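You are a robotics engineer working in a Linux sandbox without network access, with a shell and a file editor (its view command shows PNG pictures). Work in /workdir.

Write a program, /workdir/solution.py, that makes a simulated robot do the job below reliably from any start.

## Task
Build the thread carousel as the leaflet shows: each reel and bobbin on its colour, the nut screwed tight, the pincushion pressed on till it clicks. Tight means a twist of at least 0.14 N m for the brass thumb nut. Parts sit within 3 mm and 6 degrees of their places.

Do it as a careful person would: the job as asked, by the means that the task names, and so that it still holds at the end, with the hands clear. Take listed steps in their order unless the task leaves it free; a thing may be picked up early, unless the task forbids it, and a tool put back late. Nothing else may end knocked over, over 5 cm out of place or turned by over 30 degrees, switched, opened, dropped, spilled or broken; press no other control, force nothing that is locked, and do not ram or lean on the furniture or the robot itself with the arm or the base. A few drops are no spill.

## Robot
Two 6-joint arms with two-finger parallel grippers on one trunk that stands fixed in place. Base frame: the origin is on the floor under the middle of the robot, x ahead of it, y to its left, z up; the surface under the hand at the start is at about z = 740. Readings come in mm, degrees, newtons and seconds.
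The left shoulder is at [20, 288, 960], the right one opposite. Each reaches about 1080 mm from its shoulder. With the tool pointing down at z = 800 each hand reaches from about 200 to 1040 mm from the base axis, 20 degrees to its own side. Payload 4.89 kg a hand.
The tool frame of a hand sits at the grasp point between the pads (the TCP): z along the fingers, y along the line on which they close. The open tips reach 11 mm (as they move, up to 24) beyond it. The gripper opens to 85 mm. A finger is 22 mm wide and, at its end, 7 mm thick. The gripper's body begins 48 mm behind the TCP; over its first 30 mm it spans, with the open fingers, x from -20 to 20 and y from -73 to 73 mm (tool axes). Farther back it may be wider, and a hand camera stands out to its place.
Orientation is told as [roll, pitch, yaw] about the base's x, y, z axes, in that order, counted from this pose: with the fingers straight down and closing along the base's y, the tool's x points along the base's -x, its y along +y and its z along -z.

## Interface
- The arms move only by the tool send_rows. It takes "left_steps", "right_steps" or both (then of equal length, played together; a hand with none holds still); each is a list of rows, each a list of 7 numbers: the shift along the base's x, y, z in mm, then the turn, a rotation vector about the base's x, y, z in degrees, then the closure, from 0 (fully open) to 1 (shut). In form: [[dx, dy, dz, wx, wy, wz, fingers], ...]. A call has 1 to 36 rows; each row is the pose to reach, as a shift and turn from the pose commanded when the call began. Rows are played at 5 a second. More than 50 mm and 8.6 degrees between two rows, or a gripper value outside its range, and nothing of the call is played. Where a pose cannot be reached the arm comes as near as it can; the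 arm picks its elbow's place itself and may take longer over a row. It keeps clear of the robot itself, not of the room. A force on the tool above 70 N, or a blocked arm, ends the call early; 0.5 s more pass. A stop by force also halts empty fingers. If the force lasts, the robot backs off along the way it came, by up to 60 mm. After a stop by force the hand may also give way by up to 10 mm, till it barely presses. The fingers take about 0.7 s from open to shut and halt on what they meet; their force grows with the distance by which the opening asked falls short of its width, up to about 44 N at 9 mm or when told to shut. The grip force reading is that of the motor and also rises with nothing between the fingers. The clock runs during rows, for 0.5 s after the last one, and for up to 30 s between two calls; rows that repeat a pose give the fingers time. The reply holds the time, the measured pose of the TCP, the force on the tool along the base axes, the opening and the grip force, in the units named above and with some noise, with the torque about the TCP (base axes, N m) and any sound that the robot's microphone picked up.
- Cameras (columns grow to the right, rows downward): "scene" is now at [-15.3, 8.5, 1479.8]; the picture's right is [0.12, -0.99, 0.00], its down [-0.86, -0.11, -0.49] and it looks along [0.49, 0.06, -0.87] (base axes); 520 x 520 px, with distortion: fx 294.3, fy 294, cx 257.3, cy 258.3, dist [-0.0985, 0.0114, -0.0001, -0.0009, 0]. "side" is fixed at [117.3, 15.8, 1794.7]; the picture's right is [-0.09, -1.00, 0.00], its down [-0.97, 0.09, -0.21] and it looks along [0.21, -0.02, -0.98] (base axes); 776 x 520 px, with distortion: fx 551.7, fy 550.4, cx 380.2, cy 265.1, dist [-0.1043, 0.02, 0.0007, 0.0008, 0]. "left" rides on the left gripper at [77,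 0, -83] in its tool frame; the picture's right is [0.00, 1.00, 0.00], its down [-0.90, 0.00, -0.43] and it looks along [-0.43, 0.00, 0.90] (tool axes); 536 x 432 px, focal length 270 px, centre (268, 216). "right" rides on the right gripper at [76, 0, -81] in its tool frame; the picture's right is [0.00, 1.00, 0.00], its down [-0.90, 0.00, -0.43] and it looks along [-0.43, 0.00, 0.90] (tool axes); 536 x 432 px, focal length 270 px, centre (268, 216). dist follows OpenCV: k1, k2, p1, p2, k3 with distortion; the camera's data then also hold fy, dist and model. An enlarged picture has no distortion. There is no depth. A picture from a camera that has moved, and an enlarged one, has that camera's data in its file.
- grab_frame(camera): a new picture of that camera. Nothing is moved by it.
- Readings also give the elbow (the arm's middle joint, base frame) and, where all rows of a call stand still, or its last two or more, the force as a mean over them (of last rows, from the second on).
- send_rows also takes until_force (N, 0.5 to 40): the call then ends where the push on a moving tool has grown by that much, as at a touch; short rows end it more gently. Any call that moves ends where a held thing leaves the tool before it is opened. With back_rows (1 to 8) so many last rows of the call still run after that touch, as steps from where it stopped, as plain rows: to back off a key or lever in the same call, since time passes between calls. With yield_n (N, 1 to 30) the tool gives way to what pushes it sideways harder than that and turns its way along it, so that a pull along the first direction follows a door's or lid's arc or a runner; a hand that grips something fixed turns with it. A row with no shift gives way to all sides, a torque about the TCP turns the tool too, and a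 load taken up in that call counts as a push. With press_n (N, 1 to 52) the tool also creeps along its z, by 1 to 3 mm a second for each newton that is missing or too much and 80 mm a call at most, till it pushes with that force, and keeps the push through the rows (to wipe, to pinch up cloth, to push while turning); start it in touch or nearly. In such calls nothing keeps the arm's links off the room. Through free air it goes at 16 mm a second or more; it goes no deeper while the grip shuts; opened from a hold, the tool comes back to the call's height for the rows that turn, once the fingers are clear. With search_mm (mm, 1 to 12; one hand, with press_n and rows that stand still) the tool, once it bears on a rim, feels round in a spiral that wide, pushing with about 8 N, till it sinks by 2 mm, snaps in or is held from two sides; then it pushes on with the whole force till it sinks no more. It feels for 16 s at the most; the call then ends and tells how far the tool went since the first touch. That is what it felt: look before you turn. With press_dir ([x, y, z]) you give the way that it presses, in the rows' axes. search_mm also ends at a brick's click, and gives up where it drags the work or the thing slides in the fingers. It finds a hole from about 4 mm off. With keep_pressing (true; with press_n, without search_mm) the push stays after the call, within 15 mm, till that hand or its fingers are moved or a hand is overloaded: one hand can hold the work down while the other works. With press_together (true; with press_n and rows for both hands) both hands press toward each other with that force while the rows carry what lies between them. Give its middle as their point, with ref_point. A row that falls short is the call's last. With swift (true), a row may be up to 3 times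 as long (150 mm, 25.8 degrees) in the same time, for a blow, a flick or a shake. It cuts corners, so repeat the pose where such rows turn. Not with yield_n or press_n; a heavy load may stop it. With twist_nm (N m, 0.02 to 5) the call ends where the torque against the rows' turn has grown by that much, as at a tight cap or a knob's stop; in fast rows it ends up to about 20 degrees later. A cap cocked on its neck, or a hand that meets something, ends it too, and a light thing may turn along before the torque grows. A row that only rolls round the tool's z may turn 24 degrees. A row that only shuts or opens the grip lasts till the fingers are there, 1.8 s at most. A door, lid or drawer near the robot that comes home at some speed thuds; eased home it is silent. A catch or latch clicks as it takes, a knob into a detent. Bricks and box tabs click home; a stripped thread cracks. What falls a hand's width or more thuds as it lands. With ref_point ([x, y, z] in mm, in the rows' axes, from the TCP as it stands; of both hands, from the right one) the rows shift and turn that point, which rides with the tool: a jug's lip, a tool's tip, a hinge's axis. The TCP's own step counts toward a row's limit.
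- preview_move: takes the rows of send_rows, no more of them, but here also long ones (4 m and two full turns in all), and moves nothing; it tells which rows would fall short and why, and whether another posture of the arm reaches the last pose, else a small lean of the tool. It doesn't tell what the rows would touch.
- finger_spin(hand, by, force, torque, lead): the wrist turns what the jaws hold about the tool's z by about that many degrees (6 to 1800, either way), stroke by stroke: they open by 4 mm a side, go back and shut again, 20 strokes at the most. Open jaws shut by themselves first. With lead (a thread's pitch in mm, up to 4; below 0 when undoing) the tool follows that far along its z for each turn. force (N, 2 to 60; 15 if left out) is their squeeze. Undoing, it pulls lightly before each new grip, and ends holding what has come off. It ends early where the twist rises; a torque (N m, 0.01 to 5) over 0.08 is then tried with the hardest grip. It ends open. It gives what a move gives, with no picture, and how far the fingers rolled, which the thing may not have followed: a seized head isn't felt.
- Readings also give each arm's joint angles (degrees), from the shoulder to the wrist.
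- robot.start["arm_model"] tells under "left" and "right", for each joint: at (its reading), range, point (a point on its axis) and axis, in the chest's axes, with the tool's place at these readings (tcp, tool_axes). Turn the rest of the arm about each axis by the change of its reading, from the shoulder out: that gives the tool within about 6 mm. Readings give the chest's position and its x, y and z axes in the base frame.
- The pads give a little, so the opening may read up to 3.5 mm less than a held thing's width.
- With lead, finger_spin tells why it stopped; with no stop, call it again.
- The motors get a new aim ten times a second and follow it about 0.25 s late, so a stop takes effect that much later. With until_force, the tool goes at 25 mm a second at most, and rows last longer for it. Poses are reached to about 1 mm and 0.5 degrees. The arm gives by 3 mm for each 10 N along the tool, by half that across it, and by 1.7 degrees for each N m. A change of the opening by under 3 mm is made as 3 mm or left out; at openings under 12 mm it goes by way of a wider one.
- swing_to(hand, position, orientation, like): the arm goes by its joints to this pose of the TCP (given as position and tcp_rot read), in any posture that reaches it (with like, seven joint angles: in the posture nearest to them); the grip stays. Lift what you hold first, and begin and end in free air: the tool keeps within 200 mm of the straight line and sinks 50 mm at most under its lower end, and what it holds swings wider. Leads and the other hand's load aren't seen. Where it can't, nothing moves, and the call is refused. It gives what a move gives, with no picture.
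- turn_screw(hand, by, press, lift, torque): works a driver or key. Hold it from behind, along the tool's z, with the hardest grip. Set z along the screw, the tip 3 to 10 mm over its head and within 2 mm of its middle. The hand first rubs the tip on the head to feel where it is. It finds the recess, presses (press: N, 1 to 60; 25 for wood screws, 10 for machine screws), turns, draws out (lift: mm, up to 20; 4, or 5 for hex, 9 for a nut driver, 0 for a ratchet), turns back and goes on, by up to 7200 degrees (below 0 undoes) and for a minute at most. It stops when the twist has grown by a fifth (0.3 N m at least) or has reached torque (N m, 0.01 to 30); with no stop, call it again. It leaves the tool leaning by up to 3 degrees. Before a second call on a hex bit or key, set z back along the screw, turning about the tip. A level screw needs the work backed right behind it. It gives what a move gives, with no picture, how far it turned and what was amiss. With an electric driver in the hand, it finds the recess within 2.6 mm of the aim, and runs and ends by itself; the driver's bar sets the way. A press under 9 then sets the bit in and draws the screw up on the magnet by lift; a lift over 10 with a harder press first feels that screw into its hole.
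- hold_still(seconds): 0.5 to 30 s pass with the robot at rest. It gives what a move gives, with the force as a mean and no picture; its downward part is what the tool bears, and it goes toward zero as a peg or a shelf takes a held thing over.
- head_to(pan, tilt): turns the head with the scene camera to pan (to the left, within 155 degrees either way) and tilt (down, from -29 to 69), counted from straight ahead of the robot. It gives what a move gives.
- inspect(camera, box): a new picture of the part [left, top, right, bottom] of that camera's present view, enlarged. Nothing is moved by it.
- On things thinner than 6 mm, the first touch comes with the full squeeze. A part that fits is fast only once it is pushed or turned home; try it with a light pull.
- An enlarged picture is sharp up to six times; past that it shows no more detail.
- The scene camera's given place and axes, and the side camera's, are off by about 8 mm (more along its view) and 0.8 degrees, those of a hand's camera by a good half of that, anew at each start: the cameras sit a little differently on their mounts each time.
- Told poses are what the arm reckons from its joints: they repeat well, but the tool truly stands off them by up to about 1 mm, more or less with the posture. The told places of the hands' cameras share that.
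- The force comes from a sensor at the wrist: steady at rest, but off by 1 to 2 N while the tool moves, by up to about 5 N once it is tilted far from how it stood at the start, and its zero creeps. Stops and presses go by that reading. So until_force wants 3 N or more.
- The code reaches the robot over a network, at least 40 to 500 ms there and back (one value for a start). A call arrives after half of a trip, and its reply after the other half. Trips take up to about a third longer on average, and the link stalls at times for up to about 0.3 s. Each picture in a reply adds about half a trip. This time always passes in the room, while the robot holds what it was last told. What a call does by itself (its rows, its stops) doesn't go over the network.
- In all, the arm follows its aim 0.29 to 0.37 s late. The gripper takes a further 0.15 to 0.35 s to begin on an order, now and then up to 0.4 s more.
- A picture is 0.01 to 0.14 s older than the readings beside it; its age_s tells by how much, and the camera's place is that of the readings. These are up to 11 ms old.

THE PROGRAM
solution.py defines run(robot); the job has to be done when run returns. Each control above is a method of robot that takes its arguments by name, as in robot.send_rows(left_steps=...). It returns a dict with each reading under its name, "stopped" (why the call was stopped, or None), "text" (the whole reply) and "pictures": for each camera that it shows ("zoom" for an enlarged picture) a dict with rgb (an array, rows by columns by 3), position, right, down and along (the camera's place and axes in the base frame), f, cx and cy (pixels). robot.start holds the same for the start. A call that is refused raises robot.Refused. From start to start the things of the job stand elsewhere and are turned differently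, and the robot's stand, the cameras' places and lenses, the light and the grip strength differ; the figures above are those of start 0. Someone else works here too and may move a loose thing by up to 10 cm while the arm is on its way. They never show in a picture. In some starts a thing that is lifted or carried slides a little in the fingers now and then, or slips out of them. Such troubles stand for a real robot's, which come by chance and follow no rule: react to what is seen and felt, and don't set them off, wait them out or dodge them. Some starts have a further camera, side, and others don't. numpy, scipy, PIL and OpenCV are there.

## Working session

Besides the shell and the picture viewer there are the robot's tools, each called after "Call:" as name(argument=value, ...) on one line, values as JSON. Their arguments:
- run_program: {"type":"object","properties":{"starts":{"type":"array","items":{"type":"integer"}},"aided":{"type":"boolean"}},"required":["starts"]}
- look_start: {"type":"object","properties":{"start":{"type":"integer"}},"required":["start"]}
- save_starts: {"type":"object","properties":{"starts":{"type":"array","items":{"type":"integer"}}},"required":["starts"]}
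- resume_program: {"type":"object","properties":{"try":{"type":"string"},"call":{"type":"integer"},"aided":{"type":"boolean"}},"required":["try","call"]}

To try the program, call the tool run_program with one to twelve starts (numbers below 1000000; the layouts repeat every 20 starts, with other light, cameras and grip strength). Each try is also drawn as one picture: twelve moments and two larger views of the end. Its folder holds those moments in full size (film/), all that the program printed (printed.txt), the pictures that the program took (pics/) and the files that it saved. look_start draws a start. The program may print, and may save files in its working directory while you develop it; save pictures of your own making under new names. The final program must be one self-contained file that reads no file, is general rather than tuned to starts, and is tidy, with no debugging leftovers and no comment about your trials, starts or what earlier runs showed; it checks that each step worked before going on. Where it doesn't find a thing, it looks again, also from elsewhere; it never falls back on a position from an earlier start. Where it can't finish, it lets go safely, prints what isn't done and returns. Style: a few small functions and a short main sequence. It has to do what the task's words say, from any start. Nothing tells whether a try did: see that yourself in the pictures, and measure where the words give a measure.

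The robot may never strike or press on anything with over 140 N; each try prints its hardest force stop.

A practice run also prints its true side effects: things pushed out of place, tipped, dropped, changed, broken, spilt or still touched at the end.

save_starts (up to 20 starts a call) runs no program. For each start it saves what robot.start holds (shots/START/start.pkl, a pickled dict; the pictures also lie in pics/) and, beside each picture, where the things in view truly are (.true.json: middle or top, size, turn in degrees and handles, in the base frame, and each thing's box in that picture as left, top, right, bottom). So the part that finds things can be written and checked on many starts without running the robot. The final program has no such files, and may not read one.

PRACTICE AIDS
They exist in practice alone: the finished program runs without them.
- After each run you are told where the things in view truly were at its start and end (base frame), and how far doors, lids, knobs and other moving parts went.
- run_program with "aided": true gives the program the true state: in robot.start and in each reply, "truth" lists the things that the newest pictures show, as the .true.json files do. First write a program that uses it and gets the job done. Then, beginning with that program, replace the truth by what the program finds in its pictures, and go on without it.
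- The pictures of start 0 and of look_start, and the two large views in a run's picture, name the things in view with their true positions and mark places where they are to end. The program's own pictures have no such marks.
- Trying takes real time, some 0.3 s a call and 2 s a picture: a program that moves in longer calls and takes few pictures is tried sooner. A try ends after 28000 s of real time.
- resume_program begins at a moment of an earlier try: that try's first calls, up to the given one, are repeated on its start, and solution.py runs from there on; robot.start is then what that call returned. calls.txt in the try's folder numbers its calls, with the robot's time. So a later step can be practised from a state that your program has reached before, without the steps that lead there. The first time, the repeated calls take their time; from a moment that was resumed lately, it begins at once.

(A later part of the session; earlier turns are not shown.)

```bash
cd /workdir; cat dev/p5_steps.py
```

```text
from p4_bench import *  # dbg


# ---------------------------------------------------------------- planning

def grasp(part, yaw, tilt, shift=0.):
    """The pose that grips a part, with the pads shifted sideways by shift."""
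    shape, sin, cos = part.shape, np.sin(np.radians(tilt)), np.cos(np.radians(tilt))
    tips = fingertips(2 * shape.radius)
    at = part.top - axes(yaw, tilt) @ [shift - 12 * sin, 0, tips - 3 * abs(sin)]
    return Pose(at_height(at, part.top[2] - shape.depth + tips * cos + 11 * abs(sin)), yaw, tilt)


def opening(part):
    return 2 * part.shape.radius + 8


def rim_cost(view, part):
    """A function that tells how much edge, such as a tray's rim, lies under the fingers at a grasp."""
    rim = at_height(part.top, TABLE + 13)
    if view is None or part.top[2] - part.shape.depth > rim[2] + 2 or part.kind in DISCS:
        return lambda yaw, shift: 0
    image, points = view.plan(rim, 45, .75)
    edges = np.hypot(*edge_field(image, 5)) * (apart(points, rim) > part.shape.radius + 2)

    def cost(yaw, shift):
        x, y, _ = np.moveaxis((points - rim) @ axes(yaw), -1, 0)
        under = (abs(x + shift) < 12.5) & (abs(abs(y) - part.shape.radius - 7) < 7)
        return 60 * edges[under].mean()
    return cost


def plan_fitting(bench, hand, part):
    """Plans the pose for putting a held part on, followed by those to look from beforehand. What sits
    low on the spindle has to be held at a slant, so that the spindle passes the hand."""
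    options = []
    for yaw in YAWS:
        seat = part.placing(bench.seat(part), yaw)
        if part.colour:
            options.append((0, [seat, shifted(seat, 48 * UP + 1.3 * max(seat.tilt, 0) * heading(yaw))]))
        elif hand.reaches(seat) and (seat.tilt > 35 or not bench.low):
            pose = part.placing(bench.tip + 20 * UP, yaw)
            ahead = (part.spread + 8 + max(pose.tilt, 0) / 2.5) * heading(yaw)
            options.append((0, [pose, *(shifted(pose, ahead + side * heading(yaw + 90)) for side in (-52, 52))]))
    return bench.choose(hand, options, opening(part))


def plan_grasp(bench, hand, part, view=None):
    """Plans the pose to grip a part with, by preference one that it can be put on with."""
    rim, options = rim_cost(view, part), []
    for tilt, cost in ({52: 0, 44: 4, 0: 0} if bench.low else {0: 0, 20: 4, -20: 6}).items():
        held = part.gripped(grasp(part, 0, tilt).at, axes(0, tilt))
        cost += min(plan_fitting(bench, hand, held).cost, 70)
        shifts = (0, -4, 4) if view and tilt == 0 and part.kind not in DISCS else (0,)
        options += [(cost + abs(shift) / 4 + rim(yaw, shift), [grasp(part, yaw, tilt, shift)])
                    for shift in shifts for yaw in YAWS]
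    return bench.choose(hand, options, opening(part), part)


def free_spot(bench, hand, near):
    """The pose that stands the held part on bare mat, as close to a point as may be."""
    part = hand.part
    for place, room in sorted(bench.mat, key=lambda entry: apart(entry[0], near)):
        if room > part.spread + 12 and apart(place, bench.tip) > FOOT.radius + part.spread + 40 and all(
                apart(place, other.top) > part.spread + other.spread + 30 for other in bench.loose):
            poses = bench.choose(hand, [(0, [part.placing(at_height(place, TABLE), yaw)]) for yaw in YAWS],
                                 opening(part)).poses
            if poses:
                return poses[0]
    return part.placing(part.top - part.shape.height * UP, hand.pose.yaw)


# ---------------------------------------------------------------- picking and setting down

def approach(hand, part, pose):
    """Takes a close look at a part and brings the open fingers down around it; tells whether it was there."""
    shape = part.shape
    hand.travel(shifted(pose, (shape.depth + 22) * UP))
    view = hand.view(part.top - shape.height / 3 * UP, part.spread + 14)
    top = locate(view, shape, part.top, 6, rise=1.5, least=.3)
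    if top is None:
        return False
    pose, part.top = shifted(pose, top - part.top), top
    if not (hand.feel(shifted(pose, (shape.depth + 3) * UP), 5) and hand.feel(pose, 2.5)):
        if hand.tcp[2] - pose.at[2] > shape.depth - 4:
            hand.bumps.append(pose)
            raise Trouble('the hand touched something on its way down')
        hand.move(shifted(hand.pose, UP))
    return True


def pick(bench, hand, part):
    """Looks at a part from above, grips it and lifts it."""
    hand.width = opening(part)
    view = bench.look_down(hand, part.top, part.spread + 45)
    top = locate(view, part.shape, part.top, 12, rise=.3)
    if top is not None:
        part.top = top
        poses = plan_grasp(bench, hand, part, view).poses
        if not poses:
            raise Trouble('there is no room to grip it')
    if top is None or not approach(hand, part, poses[0]):
        bench.loose.remove(part)
        raise Trouble('it is no longer where it was')
    hand.grip(2 * part.shape.radius - 11)
    bench.loose.remove(part)
    if abs(hand.read('grip_width') - 2 * part.shape.radius + .5) > 3:
        hand.bumps.append(hand.pose)
        hand.grip(opening(part))
        raise Trouble('the fingers did not close on it')
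    hand.part = part.gripped(hand.tcp, hand.tool)
    hand.move(shifted(hand.pose, 12 * UP), step=6)
    hand.rise()
    hand.check_hold()


def let_go(hand):
    """Opens the fingers a little and draws the hand straight up; gives the part that it held."""
    part, hand.part = hand.part, None
    part.top = hand.tcp + hand.tool @ part.hold.top
    hand.grip(opening(part))
    hand.move(shifted(hand.pose, (part.shape.depth + 4) * UP), step=8)
    hand.rise()
    return part


def set_down(bench, hand, near):
    """Stands the held part on the mat, close to a point."""
    pose = free_spot(bench, hand, near)
    hand.travel(aloft(pose))
    if hand.feel(shifted(pose, 12 * UP), 5):
        hand.feel(shifted(pose, -5 * UP))
    bench.loose.insert(0, let_go(hand))


def fetch(bench, kind, colour):
    """Gets a part into a hand that can put it on, if need be by way of the mat in front of the foot."""
    for _ in range(3):
        part = bench.find(kind, colour)
        hand = min(bench.hands, key=lambda hand: plan_grasp(bench, hand, part).cost
                   - hand.sign * np.clip((part.top - bench.home)[1] / 40, -4, 4))
        log('  FETCH', hand.side)  # dbg
        pick(bench, hand, part)
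        if plan_fitting(bench, hand, hand.part).poses:
            return hand
        set_down(bench, hand, bench.tip - [130, 0, 0])
    raise Trouble('no hand can both grip it and put it on')


# ---------------------------------------------------------------- putting on

def find_tip(bench, hand, lookouts):
    """Measures the spindle's tip from two sides."""
    views, sights = [], []
    hand.travel(lookouts[0])
    for pose in lookouts:
        hand.go(pose)
        views.append(hand.view(bench.tip - 4 * UP, 20))
        found = spot(views[-1], SPINDLE, bench.tip, 10)
        log('   tip', [(round(float(s), 2), p - bench.tip) for s, p in found[:2]])  # dbg
        if not found or found[0][0] < .33:
            hand.bumps.append(shifted(pose, np.append(bench.tip[:2] - pose.at[:2], 0)))
            raise Trouble('the spindle is no longer where it was')
        sights.append((views[-1], views[-1].project(found[0][1])))
    fit = refine(views, SPINDLE, triangulate(sights))
    log('   tip fit', fit.top, fit.top - bench.tip, fit.support)  # dbg
    if abs(fit.top[2] - TIP) > 5:
        raise Trouble('the views of the spindle disagree')
    bench.shift_carousel(fit.top)
    return fit.top


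def find_peg(bench, hand, lookout):
    """Measures the tip of the peg that has the held part's colour."""
    table, colour = bench.turntable(), hand.part.colour
    disc = DISCS[table.kind]
    before = table.patch(colour)
    hand.travel(aloft(lookout))
    view = hand.view(table.patch(colour), 1.4 * disc.radius)
    log('   wheel', table.yaw, wheel([view], table.kind, table.top))  # dbg
    yaw, fit = wheel([view], table.kind, table.top)
    table.yaw = yaw if fit > .2 else table.yaw
    patch = locate(view, disc.patch, table.patch(colour), 10, rise=.3)
    if patch is not None and apart(patch, before) < 15:
        hand.go(shifted(lookout, patch - before))
        view = hand.view(patch, disc.patch.radius + 8)
        patch = locate(view, disc.patch, patch, 5, rise=1.5)
        if patch is not None and shows_colour(view, patch, disc.patch.radius, colour):
            table.yaw = bearing(patch - bench.tip) - 60 * COLOURS.index(colour)
            return patch + disc.peg * UP
    raise Trouble('its peg is no longer where it was')


def thread(hand, tip, yaw):
    """Brings the held part's hole over the tip of a peg or of the spindle, probing around it if
    need be; gives the place where it went on."""
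    for turn in (None, 180, 0, 120, 300, 240, 60):
        place = tip if turn is None else tip + 1.4 * heading(yaw + turn)
        hand.go(hand.part.placing(place + 12 * UP, yaw))
        hand.check_hold()
        hand.move(hand.part.placing(place + 4 * UP, yaw), step=5)
        if hand.feel(hand.part.placing(place - 6 * UP, yaw), 1.2, 4):
            return place
        log('MISSED')  # dbg
        hand.move(shifted(hand.pose, 6 * UP))
    raise Trouble('its hole does not go over the tip')


def lower(bench, hand, place, yaw):
    """Lowers the threaded part on to its seat, or as far as the spindle leaves room for the hand."""
    part, points = hand.part, bench.obstacles()
    seat = part.placing(at_height(place, bench.seat(part)[2]), yaw)
    points = points[points[:, 2] > bench.level + 3]
    short = 0 if part.colour else next(rise for rise in range(0, 300, 2)
                                       if clearance(shifted(seat, rise * UP), opening(part), points) > 3)
    goal = shifted(seat, (short or min(5, hand.tcp[2] - seat.at[2])) * UP)
    if not hand.feel(goal, 5, 5):
        hand.feel(goal, force=9)
    if not short:
        hand.feel(shifted(seat, -5 * UP))
    log('   seated', short, hand.tcp[2] - seat.at[2])  # dbg
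    if hand.tcp[2] - seat.at[2] > short + 4.5:
        raise Trouble('it does not go all the way down')


def put_on(bench, hand):
    """Puts the held part on its peg or on the spindle."""
    poses = plan_fitting(bench, hand, hand.part).poses
    if not poses:
        raise Trouble('it cannot be put on as it is held')
    if hand.part.colour:
        tip = find_peg(bench, hand, poses[1])
    else:
        tip = find_tip(bench, hand, poses[1:])
        hand.go(hand.part.placing(tip + 20 * UP, poses[0].yaw))
    lower(bench, hand, thread(hand, tip, poses[0].yaw), poses[0].yaw)
    let_go(hand)


def confirm(bench, hand, part):
    """Checks by a picture, from other sides if need be, that a part sits in its place."""
    top = bench.seat(part) + part.shape.height * UP
    for turn in (0, 50, -100):
        pose = aloft(Pose(top, hand.pose.yaw + turn, 0))
        if turn and hand.reaches(pose):
            hand.travel(pose)
        view = hand.view(top, part.spread + 20)
        found = locate(view, part.shape, top, 4.5, rise=1.5, least=.32)
        if found is not None:
            part.top = at_height(found if part.colour else top, top[2])
            if part.kind in DISCS:
                part.yaw = wheel([view], part.kind, found)[0]
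            return
    raise Trouble('it does not show in its place')


def add(bench, kind, colour):
    """Builds in one part."""
    hand = fetch(bench, kind, colour)
    part = hand.part
    try:
        put_on(bench, hand)
    except Trouble:
        if hand.holding():
            raise
        log('LOST')  # dbg
        hand.part = None
        hand.rise()
    confirm(bench, hand, part)
    bench.built.append(part)


# ---------------------------------------------------------------- screwing and pressing

def upright_over(bench, hand, point):
    """The yaw with which the hand best stands upright over a point of the carousel."""
    poses = bench.choose(hand, [(abs(hand.unwound(pose) - hand.posture(pose)[0]) / 30, [pose])
                                for pose in (aloft(Pose(point, yaw, 0)) for yaw in YAWS)], hand.width).poses
    if not poses:
        raise Trouble('the top of the spindle is out of reach')
    return poses[0].yaw


def straddle(bench, hand, nut):
    """Brings the open fingers around the nut."""
    hand.width = opening(nut)
    if not approach(hand, nut, grasp(nut, upright_over(bench, hand, nut.top), 0)):
        raise Trouble('the nut is no longer where it was')
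    bench.shift_carousel(nut.top)


def twist(hand, nut, press):
    """Grips the nut and turns it on, pressing so that the foot stays; gives the most twist that held."""
    hand.grip(0)
    hand.send([hand.aim] * 4, press_n=press)
    rest, most = hand.read('torque')[2], 0
    for _ in range(11):
        at, tool = hand.aim
        hand.send([(at, spin(-turn * UP) @ tool) for turn in (1.5, 3, 3, 3)], press_n=press)
        most = max(most, hand.read('torque')[2] - rest)
        log('   twist', press, hand.read('torque')[2] - rest, hand.tcp, hand.read('contact_force'), hand.read('grip_force'), hand.read('grip_width'))  # dbg
        if most > TIGHT + .065:
            break
    hand.grip(opening(nut))
    return most


def tighten(bench):
    """Screws the nut down and measures that it is tight."""
    hand, nut = bench.use(bench.nearest_hand()), bench.built[-1]
    straddle(bench, hand, nut)
    for _ in range(5):
        free = hand.call('finger_spin', hand=hand.side, by=1800, lead=PITCH, torque=.08)
        nut.top[2] = max(bench.level, nut.top[2] - PITCH * hand.reading.get('fingers rolled', 0) / 360)
        straddle(bench, hand, nut)
        if not free:
            break
    if nut.top[2] > bench.level + 2.5:
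        raise Trouble('it does not go all the way down')
    most = twist(hand, nut, 3.5)
    for press in (1.5, 6):
        if most < TIGHT + .045:
            straddle(bench, hand, nut)
            most = max(most, twist(hand, nut, press))
    if most < TIGHT + .015:
        raise Trouble('it does not get tight')
    hand.rise()


def press_home(bench):
    """Presses on the pincushion with shut fingers till it clicks."""
    hand, cushion = bench.use(bench.nearest_hand()), bench.built[-1]
    hand.width = opening(cushion)
    yaw, reach = upright_over(bench, hand, cushion.top), (DOME + fingertips(0)) * UP
    hand.travel(Pose(cushion.top + reach + 25 * UP, yaw, 0))
    top = locate(hand.view(cushion.top, 40), cushion.shape, cushion.top, 6, rise=.3, least=.3)
    if top is None:
        raise Trouble('the pincushion is no longer where it was')
    hand.grip(0)
    if hand.feel(Pose(top + reach + 6 * UP, yaw, 0), 5):
        hand.feel(Pose(top + reach - 8 * UP, yaw, 0))
    for force in (28, 42):
        hand.send([hand.aim] * 10, press_n=force)
        log('   press', force, hand.tcp - top - reach, hand.read('contact_force'), hand.heard)  # dbg
        if any(sound in each.heard for sound in ('snap', 'click') for each in bench.hands):
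            return hand.rise()
    raise Trouble('it does not click')


# ---------------------------------------------------------------- the job

def release(bench):
    """Sets down whatever is held and raises the hands."""
    for hand in bench.hands:
        if hand.part and hand.holding():
            set_down(bench, bench.use(hand), hand.part.top)
        elif hand.holding():
            hand.grip(min(85, hand.read('grip_width') + 8))
        hand.part = None
        hand.move(aloft(hand.pose))


def persist(bench, name, step, *arguments):
    """Runs a step till it works, with empty hands and a new look at the carousel after each mishap."""
    for attempt in range(7):
        try:
            if attempt:
                release(bench)
            if attempt and bench.mat:
                bench.find_carousel()
            step(bench, *arguments)
            return True
        except Trouble as trouble:
            print(f'{name}: {trouble}')
            log('TROUBLE', name, trouble)  # dbg
    return False


def adding(kind, colours=(None,)):
    return [(f'the {colour} {kind}' if colour else f'the {kind}', add, kind, colour) for colour in colours]


STEPS = [('finding the parts', Bench.get_bearings),
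         *adding('ring'), *adding('large turntable'), *adding('reel', COLOURS),
         *adding('spacer'), *adding('ring'), *adding('small turntable'), *adding('bobbin', COLOURS),
         *adding('collar'), *adding('nut'), ('tightening the nut', tighten),
         *adding('pincushion'), ('pressing the pincushion home', press_home)]


def run(robot):
    robot = Spy(robot)  # dbg
    bench = Bench(robot)
    if RESUME: restore(bench)  # dbg
    steps = list(STEPS)
    steps = steps[getattr(bench, 'done', 0):]; log('STEP', steps[0][0])  # dbg
    while steps and persist(bench, *steps[0]):
        steps.pop(0)
        bench.done = len(STEPS) - len(steps); save(bench); log('STEP', steps and steps[0][0])  # dbg
    persist(bench, 'letting go', release)
    for hand in bench.hands:
        bench.park(hand)
    print('Not done: ' + ', '.join(name for name, *_ in steps) if steps else 'The carousel is built.')
```

```bash
cd /workdir; ls runs/019_start12; grep -E "STEP|FETCH|TROUBLE|LOST|MISSED|STOP|choose|TEXT" runs/019_start12/log.txt | tail -70 | cut -c1-260
```

```text
calls.txt
film
film.png
log.txt
pics
printed.txt
solution.py
state_103.pkl
state_127.pkl
state_151.pkl
state_175.pkl
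state_199.pkl
state_223.pkl
state_23.pkl
state_248.pkl
state_272.pkl
state_297.pkl
state_52.pkl
state_78.pkl
v
 597.3 TROUBLE the red bobbin the hand touched something on its way down
 599.5    choose left 0.0 56.71 [520.42 124.13 980.  ] 0.0 0
 604.7    choose left 4.39 2.85 [469.68 154.74 880.03] 20.0 0.0
 604.7    choose left 4.41 2.71 [473.66 155.44 882.33] 10.0 20.0
 604.7    choose left 5.47 2.25 [467.66 151.24 882.33] 60.0 -20.0
 604.7    choose left 4.39 14.2 [ 318.25 -270.52  767.6 ] 0.0 0
 604.7    choose right 4.39 2.85 [469.68 154.74 880.03] 20.0 0.0
 604.7    choose right 4.41 2.71 [473.66 155.44 882.33] 10.0 20.0
 604.7    choose right 5.47 2.25 [467.66 151.24 882.33] 60.0 -20.0
 604.7    choose right 5.53 22.1 [ 318.25 -270.52  767.6 ] 40.0 0
 604.7   FETCH right
 604.7    choose right 0.0 99.0 [ 389.49 -265.57  980.  ] 0.0 0
 611.5    choose right 4.39 2.85 [469.68 154.74 880.03] 20.0 0.0
 611.5    choose right 4.41 2.71 [473.66 155.44 882.33] 10.0 20.0
 611.5    choose right 5.47 2.25 [467.66 151.24 882.33] 60.0 -20.0
 611.5    choose right 20.88 21.72 [ 318.69 -270.45  767.64] 40.0 0
 620.4   move right [ 318.41 -271.21  767.66] 40.0 0 err [0.29 0.21 8.84] [ 0.1 -0.2 -0.2] F [0.9 0.6 1.3] w 28.3 STOP
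 620.4 TROUBLE the red bobbin the hand touched something on its way down
 622.6    choose left 0.0 56.71 [520.27 124.43 980.  ] 0.0 0
 628.3    choose left 4.39 2.85 [469.54 154.9  880.03] 20.0 0.0
 628.3    choose left 4.41 2.71 [473.52 155.6  882.33] 10.0 20.0
 628.3    choose left 5.47 2.25 [467.52 151.4  882.33] 60.0 -20.0
 628.3    choose left 4.39 14.89 [ 318.41 -271.21  767.66] 0.0 0
 628.3    choose right 4.39 2.85 [469.54 154.9  880.03] 20.0 0.0
 628.3    choose right 4.41 2.71 [473.52 155.6  882.33] 10.0 20.0
 628.3    choose right 5.47 2.25 [467.52 151.4  882.33] 60.0 -20.0
 628.3    choose right 13.57 13.38 [ 318.41 -271.21  767.66] -40.0 0
 628.3   FETCH left
 628.3    choose left 0.0 99.0 [ 390.12 -268.38  980.  ] 0.0 0
 632.9 TEXT 331 send_rows ['left hand out of reach, approached as far as the arm can: row 9 (row 9: the arm would meet the other arm; short by 30.0 mm and 0.0 degrees)']
 632.9   move left [ 390.12 -268.38  980.  ] 0.0 0 err [24.78 70.98 -0.1 ] [-4.9  0.9  0.2] F [ 4.6 21.6 -1.1] w 30.1 STOP
 632.9 TROUBLE the red bobbin the left hand was held up
 632.9    choose left 0.0 56.71 [520.13 124.59 980.  ] 0.0 0
 636.1    choose left 4.39 2.85 [469.9  154.62 880.03] 20.0 0.0
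 636.1    choose left 4.42 2.71 [473.89 155.32 882.33] 10.0 20.0
 636.1    choose left 5.48 2.25 [467.88 151.12 882.33] 60.0 -20.0
 636.1    choose left 4.4 14.89 [ 318.41 -271.21  767.66] 0.0 0
 636.1    choose right 4.39 2.85 [469.9  154.62 880.03] 20.0 0.0
 636.1    choose right 4.41 2.71 [473.89 155.32 882.33] 10.0 20.0
 636.1    choose right 5.47 2.25 [467.88 151.12 882.33] 60.0 -20.0
 636.1    choose right 13.57 13.38 [ 318.41 -271.21  767.66] -40.0 0
 636.1   FETCH left
 636.1    choose left 0.35 99.0 [ 381.93 -304.61  980.  ] -30.0 0
 640.7 TEXT 334 send_rows ['left hand out of reach, approached as far as the arm can: row 9 (row 9: the arm would meet the other arm; short by 28.0 mm and 2.0 degrees)']
 640.7   move left [ 381.93 -304.61  980.  ] -30.0 0 err [ 35.67 106.91   0.4 ] [-5.  -1.   7.8] F [ 5.1 20.6 -0.9] w 30.1 STOP
 640.7 TROUBLE the red bobbin the left hand was held up
 640.7    choose left 0.03 56.95 [517.14  99.61 980.  ] -20.0 0
 643.7    choose left 4.63 2.85 [469.72 154.39 880.03] 20.0 0.0
 643.7    choose left 4.66 2.71 [473.7  155.09 882.33] 10.0 20.0
 643.7    choose left 5.37 2.46 [469.72 158.43 882.33] -90.0 -20.0
 643.7    choose left 4.64 17.61 [ 318.41 -271.21  767.66] -20.0 0
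 643.7    choose right 4.39 2.85 [469.72 154.39 880.03] 20.0 0.0
 643.7    choose right 4.41 2.71 [473.7  155.09 882.33] 10.0 20.0
 643.7    choose right 5.47 2.25 [467.7  150.89 882.33] 60.0 -20.0
 643.7    choose right 13.57 13.38 [ 318.41 -271.21  767.66] -40.0 0
 643.7   FETCH left
 643.7    choose left 0.47 99.0 [ 356.72 -331.89  980.  ] -60.0 0
 648.7 TEXT 337 send_rows ['left hand out of reach, approached as far as the arm can: row 10 (row 10: the arm would meet the other arm; short by 13.0 mm and 1.0 degrees)']
 648.7   move left [ 356.72 -331.89  980.  ] -60.0 0 err [ 51.18 133.59  -0.3 ] [-4.6 -2.3 13.6] F [ 7.1 24.6 -1.6] w 30.1 STOP
 648.7 TROUBLE the red bobbin the left hand was held up
 649.8 TEXT 338 send_rows ['left hand out of reach, approached as far as the arm can: row 1 (row 1: the arm would meet the other arm; short by 2.0 mm and 4.0 degrees)']
 649.8   move left [ 407.9  -198.3   981.84] -46.4 -2.3 err [-0.2   0.3  -1.84] [-4.6  0.1  0.3] F [ 7.6 24.1 -2. ] w 30.1 STOP
 649.8    choose left 0.05 56.77 [496.87  68.13 980.  ] -50.0 0
 651.2 TEXT 339 send_rows ['left hand out of reach, approached as far as the arm can: row 1 (row 1: the arm would meet the other arm; short by 2.0 mm and 5.0 degrees)']
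 651.2   move left [496.87  68.13 980.  ] -50.0 0 err [ -89.17 -266.33   -0.2 ] [-4.6 -2.3  3.8] F [ 7.5 24.2 -1.7] w 30.1 STOP
 651.2 TROUBLE the red bobbin the left hand was held up
 652.3 TEXT 340 send_rows ['left hand out of reach, approached as far as the arm can: row 1 (row 1: the arm would meet the other arm; short by 2.0 mm and 5.0 degrees)']
 652.3   move left [ 407.7  -198.2   981.84] -46.2 -2.3 err [ 0.    0.   -2.04] [-4.7  0.   0. ] F [ 7.4 24.4 -1.8] w 30.1 STOP
 653.5 TEXT 341 send_rows ['left hand out of reach, approached as far as the arm can: row 1 (row 1: the arm would meet the other arm; short by 2.0 mm and 5.0 degrees)']
 653.5   move left [ 430.    520.47 1060.  ] 0 0 err [ -22.4  -718.67  -80.2 ] [ -4.7  -2.3 -46.2] F [ 7.2 24.3 -1.7] w 30.1 STOP
```

```bash
cd /workdir; grep -E "STEP|FETCH|TROUBLE|LOST|MISSED|STOP|choose|TEXT" runs/019_start13/log.txt | tail -70 | cut -c1-260
```

```text
 243.3    choose left 0.0 22.39 [559.22 117.76 968.35] -120.0 44.0
 243.3    choose left 2.55 4.45 [596.5  599.56 773.16] -120.0 52
 243.3    choose right 0.6 22.17 [570.98 117.15 966.89] -50.0 52.0
 243.3    choose right 0.48 22.39 [570.83 119.81 968.35] -40.0 44.0
 243.3   FETCH left
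 243.3    choose left 0.0 99.0 [566.29 544.32 980.  ] -120.0 0
 247.4    choose left 0.0 22.28 [558.22 116.04 966.89] -120.0 52.0
 247.4    choose left 0.0 22.39 [559.22 117.76 968.35] -120.0 44.0
 247.4    choose left 2.55 4.45 [596.06 598.49 773.2 ] -120.0 52
 261.1    choose left 0.0 21.62 [558.09 115.48 966.3 ] -120.0 52.13
 261.1    choose left 0.0 21.62 [558.09 115.48 966.3 ] -120.0 52.13
 267.2 TEXT 131 send_rows ['left hand out of reach, approached as far as the arm can: row 2 (row 2: the arm would meet the other arm; short by 19.0 mm and 0.0 degrees)']
 267.2   move left [552.95   2.57 966.3 ] -120.0 52.13 err [-46.35  26.53   0.2 ] [ 0.1  -0.03  0.2 ] F [-0.9  1.9  0.2] w 25.5 STOP
 267.2 TROUBLE the large turntable the left hand was held up
 267.2    choose left 0.0 49.08 [596.25 598.76 773.3 ] -120.0 52.13
 286.4   move left [596.25 598.76 768.3 ] -120.0 52.13 err [-0.05  0.24  4.1 ] [ 0.2   0.07 -0.1 ] F [0.  2.9 0.7] w 25.5 STOP
 291.2    choose left 0.0 59.11 [528.01  60.8  980.  ] -120.0 0
 294.8    choose left 0.0 22.28 [558.18 116.   966.89] -120.0 52.0
 294.8    choose left 0.0 22.39 [559.18 117.73 968.35] -120.0 44.0
 294.8    choose left 2.56 4.45 [596.41 599.52 773.01] -120.0 52
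 294.8    choose right 0.6 22.17 [570.94 117.12 966.89] -50.0 52.0
 294.8    choose right 0.48 22.39 [570.79 119.78 968.35] -40.0 44.0
 294.8   FETCH left
 294.8    choose left 0.0 99.0 [566.2  544.28 980.  ] -120.0 0
 298.9    choose left 0.0 22.28 [558.18 116.   966.89] -120.0 52.0
 298.9    choose left 0.0 22.39 [559.18 117.73 968.35] -120.0 44.0
 298.9    choose left 2.56 4.45 [595.27 598.19 773.05] -120.0 52
 312.5    choose left 0.0 22.15 [558.36 116.03 966.28] -120.0 52.36
 312.5    choose left 0.0 22.15 [558.36 116.03 966.28] -120.0 52.36
 318.6 TEXT 154 send_rows ['left hand out of reach, approached as far as the arm can: row 2 (row 2: the arm would meet the other arm; short by 20.0 mm and 0.0 degrees)']
 318.6   move left [553.18   3.04 966.28] -120.0 52.36 err [-47.08  27.36  -0.38] [-0.4   0.04 -0.1 ] F [-0.8  1.6  0.5] w 25.5 STOP
 318.6 TROUBLE the large turntable the left hand was held up
 318.6    choose left 0.0 49.07 [596.56 599.34 773.28] -120.0 52.36
 337.8   move left [596.56 599.34 768.28] -120.0 52.36 err [-0.16 -0.34  4.22] [0.2  0.04 0.2 ] F [-1.   1.6  2.8] w 25.5 STOP
 342.7    choose left 0.0 59.11 [527.97  60.76 980.  ] -120.0 0
 346.3    choose left 0.0 22.28 [558.21 116.24 966.89] -120.0 52.0
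 346.3    choose left 0.0 22.39 [559.2  117.97 968.35] -120.0 44.0
 346.3    choose left 2.56 4.45 [596.26 598.96 773.12] -120.0 52
 346.3    choose right 0.6 22.17 [570.96 117.36 966.89] -50.0 52.0
 346.3    choose right 0.48 22.39 [570.81 120.01 968.35] -40.0 44.0
 346.3   FETCH left
 346.3    choose left 0.0 99.0 [566.04 543.71 980.  ] -120.0 0
 350.4    choose left 0.0 22.28 [558.21 116.24 966.89] -120.0 52.0
 350.4    choose left 0.0 22.39 [559.2  117.97 968.35] -120.0 44.0
 350.4    choose left 2.56 4.45 [594.81 597.63 773.12] -120.0 52
 364.0    choose left 0.0 22.21 [558.38 116.22 966.53] -120.0 52.22
 364.0    choose left 0.0 22.21 [558.38 116.22 966.53] -120.0 52.22
 370.1 TEXT 177 send_rows ['left hand out of reach, approached as far as the arm can: row 2 (row 2: the arm would meet the other arm; short by 19.0 mm and 0.0 degrees)']
 370.1   move left [553.22   3.28 966.53] -120.0 52.22 err [-46.22  26.82  -0.73] [-0.2   0.18 -0.4 ] F [-0.8  1.2  0.5] w 25.5 STOP
 370.1 TROUBLE the large turntable the left hand was held up
 370.1    choose left 0.0 49.48 [596.55 599.3  773.53] -120.0 52.22
 389.4   move left [596.55 599.3  768.53] -120.0 52.22 err [0.25 0.2  4.17] [ 0.2  -0.12  0.3 ] F [-1.3  2.4  2.3] w 25.5 STOP
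 394.2    choose left 0.0 59.11 [527.99  61.   980.  ] -120.0 0
 397.8    choose left 0.0 22.28 [558.32 116.04 966.89] -120.0 52.0
 397.8    choose left 0.0 22.39 [559.32 117.77 968.35] -120.0 44.0
 397.8    choose left 2.56 4.45 [596.62 599.51 773.04] -120.0 52
 397.8    choose right 0.6 22.17 [571.08 117.16 966.89] -50.0 52.0
 397.8    choose right 0.48 22.39 [570.93 119.81 968.35] -40.0 44.0
 397.8   FETCH left
 397.8    choose left 0.0 99.0 [566.41 544.27 980.  ] -120.0 0
 401.9    choose left 0.0 22.28 [558.32 116.04 966.89] -120.0 52.0
 401.9    choose left 0.0 22.39 [559.32 117.77 968.35] -120.0 44.0
 401.9    choose left 2.56 4.45 [595.01 598.14 773.03] -120.0 52
 415.6    choose left 0.0 22.1 [558.3  115.92 966.66] -120.0 52.1
 415.6    choose left 0.0 22.1 [558.3  115.92 966.66] -120.0 52.1
 421.7 TEXT 200 send_rows ['left hand out of reach, approached as far as the arm can: row 2 (row 2: the arm would meet the other arm; short by 19.0 mm and 0.0 degrees)']
 421.7   move left [553.17   3.02 966.66] -120.0 52.1 err [-46.77  27.08  -0.06] [-0.3  0.3 -0.2] F [-0.9  1.6 -0.1] w 25.5 STOP
 421.7 TROUBLE the large turntable the left hand was held up
 421.7    choose left 0.0 49.69 [596.36 599.2  773.66] -120.0 52.1
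 440.9   move left [596.36 599.2  768.66] -120.0 52.1 err [ 0.64 -0.6   4.44] [0.  0.1 0.1] F [-0.3  1.3  0.7] w 25.5 STOP
```

View /workdir/runs/019_start12/film.png

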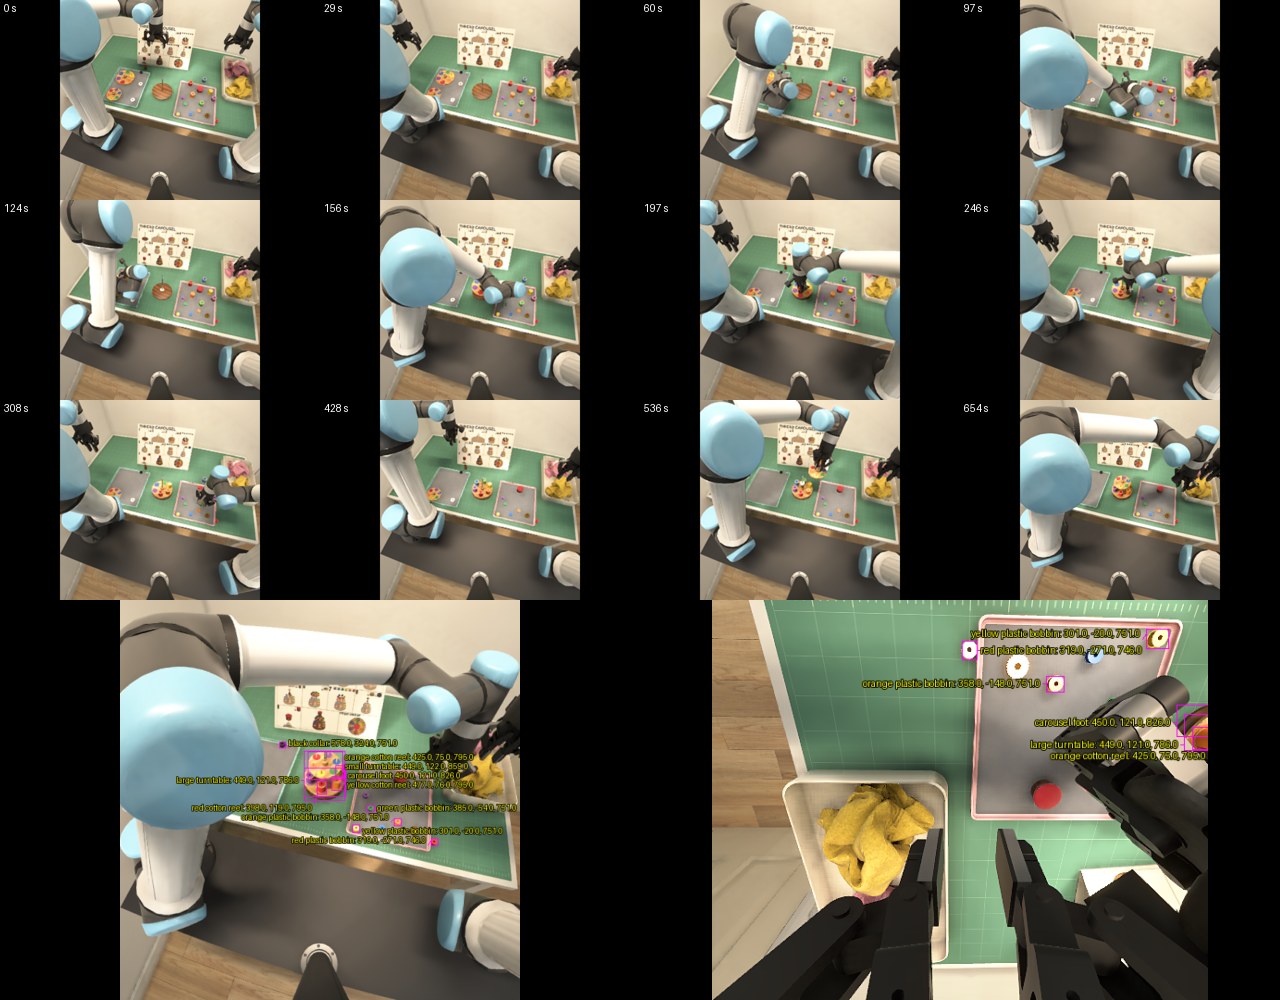

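View /workdir/runs/019_start13/film.png

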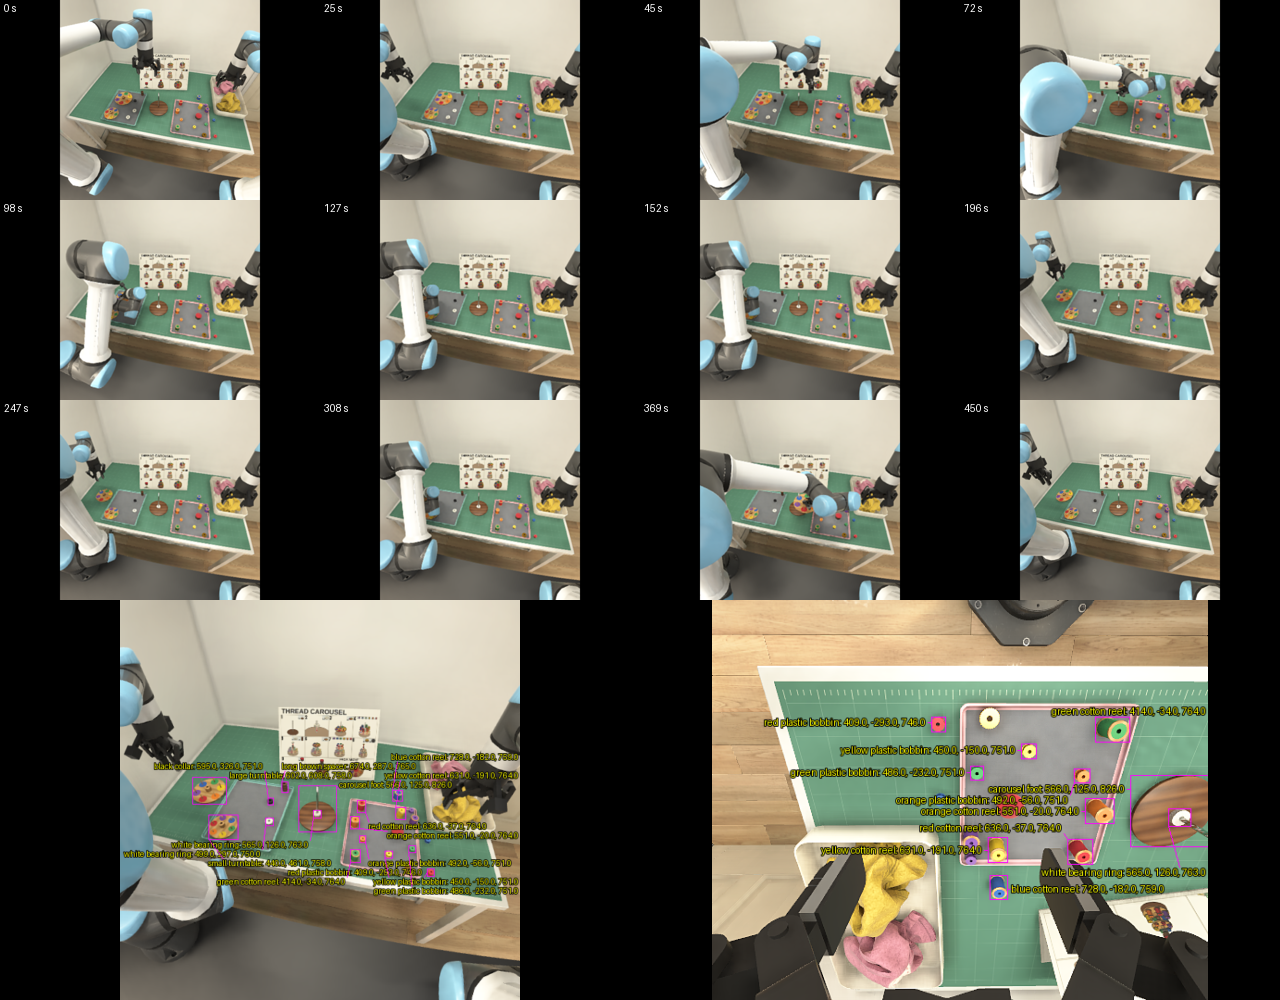

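```bash
cd /workdir; awk '$1>548 && $1<621' runs/019_start12/log.txt | grep -v "choose left" | cut -c1-220 | head -70; cat dev/dbg.py; cat dev/vm.py
```

```text
 550.5   move left [453.23 118.99 889.64] -30.0 20.52 err [0.27 0.21 0.56] [0.   0.08 0.1 ] F [-0.3  1.2  0.5] w 22.0 
 552.4   move left [453.23 118.99 879.64] -30.0 20.52 err [0.07 0.11 5.96] [0.   0.08 0.1 ] F [0.1 1.6 1.9] w 22.0 STOP
 552.4    seated 0 0.96
 555.7   move left [453.3 119.1 903.6] -29.9 20.6 err [0.2 0.1 0. ] [0. 0. 0.] F [0.7 0.6 0.6] w 30.1 
 557.5   move left [453.34 119.12 996.48] -29.9 20.6 err [-0.74 -0.12 -0.08] [ 0.  -0.1  0. ] F [0.5 0.8 0.5] w 30.1 
 557.5    pic 297
 557.5    spot 10.9 [(0.43, array([-0.39,  0.4 ,  0.  ]))]
 557.5    fit [449.14 121.53 871.34] [-0.27  0.36 -0.66] 0.61
 557.5 SAVE 297
 557.5 STEP the red bobbin
 557.5    choose right 4.39 2.85 [469.95 154.68 880.03] 20.0 0.0
 557.5    choose right 4.59 2.53 [473.93 155.38 882.33] 10.0 20.0
 557.5    choose right 5.45 2.27 [467.93 151.18 882.33] 60.0 -20.0
 557.5    choose right 4.39 14.21 [ 318.71 -270.53  766.65] 0.0 0
 557.5   FETCH right
 557.5    choose right 0.0 99.0 [ 389.95 -265.58  980.  ] 0.0 0
 562.3   move left [ 430.    520.47 1060.  ] 0 0 err [-0.4  -0.47  0.  ] [-0.1 -0.1 -0.1] F [ 0.2 -0.4  1.3] w 30.1 
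 564.0   move right [ 389.95 -265.58  980.  ] 0.0 0 err [-0.35  0.18 -0.2 ] [-0.1  0.1  0.1] F [0.9 0.7 0.5] w 28.3 
 564.0    pic 300
 564.0    spot 10.25 [(0.75, array([ 0.08, -0.3 ,  0.  ])), (0.19, array([7.56, 0.25, 0.  ]))]
 564.0    fit [ 318.88 -270.79  752.14] [ 0.16 -0.27  0.02] 0.97
 564.0    choose right 4.39 2.85 [469.95 154.68 880.03] 20.0 0.0
 564.0    choose right 4.59 2.53 [473.93 155.38 882.33] 10.0 20.0
 564.0    choose right 5.45 2.27 [467.93 151.18 882.33] 60.0 -20.0
 564.0    choose right 15.71 30.41 [ 319.57 -274.73  766.66] -80.0 0
 569.9   move right [ 319.57 -274.73  798.26] -80.0 0 err [ 0.23 -0.17 -0.06] [ 0.  -0.1  0.1] F [0.3 0.8 0.5] w 28.3 
 569.9    pic 302
 569.9    spot 10.25 [(0.59, array([0.18, 0.05, 0.  ])), (0.14, array([3.82, 4.22, 0.  ]))]
 569.9    fit [ 318.94 -270.11  753.21] [0.07 0.69 1.07] 0.75
 572.4   move right [ 319.64 -274.05  780.33] -80.0 0 err [-0.34  0.15 -0.13] [ 0.  -0.1  0. ] F [-0.1  0.6  0.5] w 28.3 
 574.0   move right [ 319.64 -274.05  767.73] -80.0 0 err [-0.24  0.15  8.77] [ 0.  -0.1  0. ] F [0.8 0.5 0.6] w 28.3 STOP
 574.0 TROUBLE the red bobbin the hand touched something on its way down
 576.1   move right [ 319.4  -273.9   980.08] -80.0 -0.1 err [-0.6   0.    0.02] [0.1 0.  0. ] F [ 0.6  0.6 -0.2] w 28.3 
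 579.7   move right [ 430.   -279.53 1060.  ] 0 0 err [0.3  0.03 0.1 ] [0.  0.1 0.2] F [-0.1  0.8  0.2] w 28.3 
 582.8   move left [521.12 124.01 980.  ] 0.0 0 err [-0.32 -0.31 -0.1 ] [ 0.1  0.  -0.1] F [ 0.3 -0.9  1.2] w 30.1 
 582.8    pic 308
 582.8    carousel [array([448.71, 121.3 , 853.5 ]), array([472.24, 147.55, 853.5 ]), array([464.03, 153.7 , 853.5 ])]
 582.8    choose right 4.38 2.85 [469.83 154.44 880.03] 20.0 0.0
 582.8    choose right 4.41 2.71 [473.81 155.15 882.33] 10.0 20.0
 582.8    choose right 5.47 2.25 [467.8  150.94 882.33] 60.0 -20.0
 582.8    choose right 4.39 13.79 [ 318.94 -270.11  767.73] 0.0 0
 582.8   FETCH right
 582.8    choose right 0.0 99.0 [ 390.18 -265.16  980.  ] 0.0 0
 587.4   move left [ 430.    520.47 1060.  ] 0 0 err [ 0.   -0.67 -0.4 ] [-0.1 -0.1 -0.1] F [ 0.  -0.6  1. ] w 30.1 
 589.1   move right [ 390.18 -265.16  980.  ] 0.0 0 err [ 0.02 -0.24  0.  ] [0.  0.1 0.2] F [0.4 0.9 0.3] w 28.3 
 589.1    pic 311
 589.1    spot 10.25 [(0.74, array([ 0.22, -0.37,  0.  ])), (0.18, array([5.92, 4.38, 0.  ]))]
 589.1    fit [ 319.18 -270.55  753.24] [ 0.24 -0.44  0.03] 0.99
 589.1    choose right 4.38 2.85 [469.83 154.44 880.03] 20.0 0.0
 589.1    choose right 4.41 2.71 [473.81 155.15 882.33] 10.0 20.0
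 589.1    choose right 5.47 2.25 [467.8  150.94 882.33] 60.0 -20.0
 589.1    choose right 17.35 16.51 [ 315.24 -269.86  767.77] -10.0 0
 593.1   move right [ 315.24 -269.86  799.37] -10.0 0 err [ 0.16 -0.24 -0.17] [-0.1  0.2  0. ] F [0.2 0.7 0.5] w 28.3 
 593.1    pic 313
 593.1    spot 10.25 [(0.7, array([-1.02,  0.04,  0.  ])), (0.19, array([ 4.15, -0.38,  0.  ]))]
 593.1    fit [ 318.25 -270.52  753.07] [-0.93  0.03 -0.17] 0.83
 595.6   move right [ 314.31 -269.82  780.2 ] -10.0 0 err [-0.01  0.52  0.4 ] [-0.1  0.2  0. ] F [-0.4  0.7  0.9] w 28.3 
 597.3   move right [ 314.31 -269.82  767.6 ] -10.0 0 err [-0.01  0.42  8.5 ] [-0.1  0.2  0. ] F [0.3 0.8 0.8] w 28.3 STOP
 597.3 TROUBLE the red bobbin the hand touched something on its way down
 599.5   move right [ 314.3  -269.4   980.16] -10.0 0.2 err [-0.4  -0.5   0.34] [-0.1 -0.1  0. ] F [0.  0.6 0.1] w 28.3 
 601.6   move right [ 430.   -279.53 1060.  ] 0 0 err [ 0.5  -0.77 -0.2 ] [ 0.1 -0.1  0.1] F [-0.2  0.6  0.2] w 28.3 
 604.7   move left [520.42 124.13 980.  ] 0.0 0 err [-0.52  0.17 -0.4 ] [ 0.1  0.  -0.1] F [0.  0.2 0.6] w 30.1 
 604.7    pic 319
 604.7    carousel [array([448.56, 121.6 , 853.5 ])]
 604.7    choose right 4.39 2.85 [469.68 154.74 880.03] 20.0 0.0
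 604.7    choose right 4.41 2.71 [473.66 155.44 882.33] 10.0 20.0
 604.7    choose right 5.47 2.25 [467.66 151.24 882.33] 60.0 -20.0
 604.7    choose right 5.53 22.1 [ 318.25 -270.52  767.6 ] 40.0 0
 604.7   FETCH right
 604.7    choose right 0.0 99.0 [ 389.49 -265.57  980.  ] 0.0 0
import base64, re
class Spy:
    def __init__(s, robot):
        s.robot, s.start, s.n = robot, robot.start, RESUME[0] if RESUME else 0
        s.Refused = robot.Refused; s.truth = []
    def __getattr__(s, name):
        def f(**kw):
            r = getattr(s.robot, name)(**kw); s.n += 1
            LOG[1] = r.get('time', LOG[1])
            odd = [l for l in r['text'].split('\n') if not re.match(r'(left|right)_|time|chest|head pan', l) and l.strip() and 'changed by as much' not in l and 'joints allow' not in l and 'stops so far' not in l]
            if name in ('inspect', 'grab_frame'):
                if 'truth' in r: s.truth.append((s.n, r['truth'])); pickle.dump(s.truth, open('truth.pkl', 'wb'))
            elif odd: log('TEXT', s.n, name, odd)
            return r
        return f
def dump(o):
    if isinstance(o, Part): return dict(P={k: dump(v) for k, v in o.__dict__.items()})
    if isinstance(o, Pose): return dict(Q=tuple(o))
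    if isinstance(o, Fit): return dict(F=tuple(o))
    if isinstance(o, list): return [dump(x) for x in o]
    return o
def undump(o):
    if isinstance(o, dict) and 'P' in o:
        p = Part(o['P']['kind'], o['P']['top']); p.__dict__.update({k: undump(v) for k, v in o['P'].items()}); return p
    if isinstance(o, dict) and 'Q' in o: return Pose(*o['Q'])
    if isinstance(o, dict) and 'F' in o: return Fit(*o['F'])
    if isinstance(o, list): return [undump(x) for x in o]
    return o
def save(bench):
    n = bench.robot.n; log('SAVE', n)
    pickle.dump([{k: dump(v) for k, v in o.__dict__.items() if k not in ('robot', 'hands')} for o in (bench, *bench.hands)], open(f'state_{n}.pkl', 'wb')) if not [h.__dict__.__setitem__('reading', {k: v for k, v in h.reading.items() if k != 'pictures'}) for h in bench.hands] is None else 0
def restore(bench):
    for o, d in zip((bench, *bench.hands), pickle.loads(base64.b64decode(RESUME[1]))):
        o.__dict__.update({k: undump(v) for k, v in d.items()})

def keep(hand, p, told):
    import os
    os.makedirs('v', exist_ok=True); n = hand.robot.n; log('   pic', n)
    cv2.imwrite(f'v/{n:04d}.png', np.asarray(p['rgb'])[..., ::-1])
    pickle.dump(dict(f=p['f'], cx=p['cx'], cy=p['cy'], told=told, fix=hand.fix, tcp=hand.tcp, tool=hand.tool, side=hand.side, hold=hand.part and tuple(hand.part.hold), kind=hand.part and hand.part.kind), open(f'v/{n:04d}.pkl', 'wb'))
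"""vm.py RUN cols width lo-hi ..."""
import sys,glob,os; from mont import mont
run=glob.glob('/workdir/runs/'+sys.argv[1])[0]; fs=[]
for a in sys.argv[4:]:
    lo,hi=(a.split('-')+[a])[:2]
    fs+=[f for f in sorted(glob.glob(run+'/v/*.png')) if int(lo)<=int(os.path.basename(f)[:-4])<=int(hi)]
w=int(sys.argv[3]); mont(fs,'/tmp/a.png',int(sys.argv[2]),w,w*432//536); print(len(fs))
```

```bash
cd /workdir/dev; python3 vm.py 019_start12 3 536 300-303 311-313 321-324; cat data.py | head -60
```

```text
6
import cv2,glob,json,os,numpy as np
def load(f):
    p=json.load(open(f[:-4]+'.json')); p={k:(np.array(v) if isinstance(v,list) else v) for k,v in p.items()}
    p['rgb']=cv2.imread(f)[...,::-1].copy(); p['file']=f; return p
def pics(run,cam='*'):
    d=glob.glob(f'/workdir/runs/{run}')[0]
    return sorted(glob.glob(d+f'/pics/*_{cam}.png'),key=lambda f:int(os.path.basename(f).split('_')[0]))
def vload(run,n):
    import pickle; from p1_vision import View
    d=glob.glob(f'/workdir/runs/{run}')[0]; p=pickle.load(open(f'{d}/v/{n:04d}.pkl','rb')); p['rgb']=cv2.imread(f'{d}/v/{n:04d}.png')[...,::-1]
    v=View(p,p['fix'],p['told']); v.meta=p; return v
```

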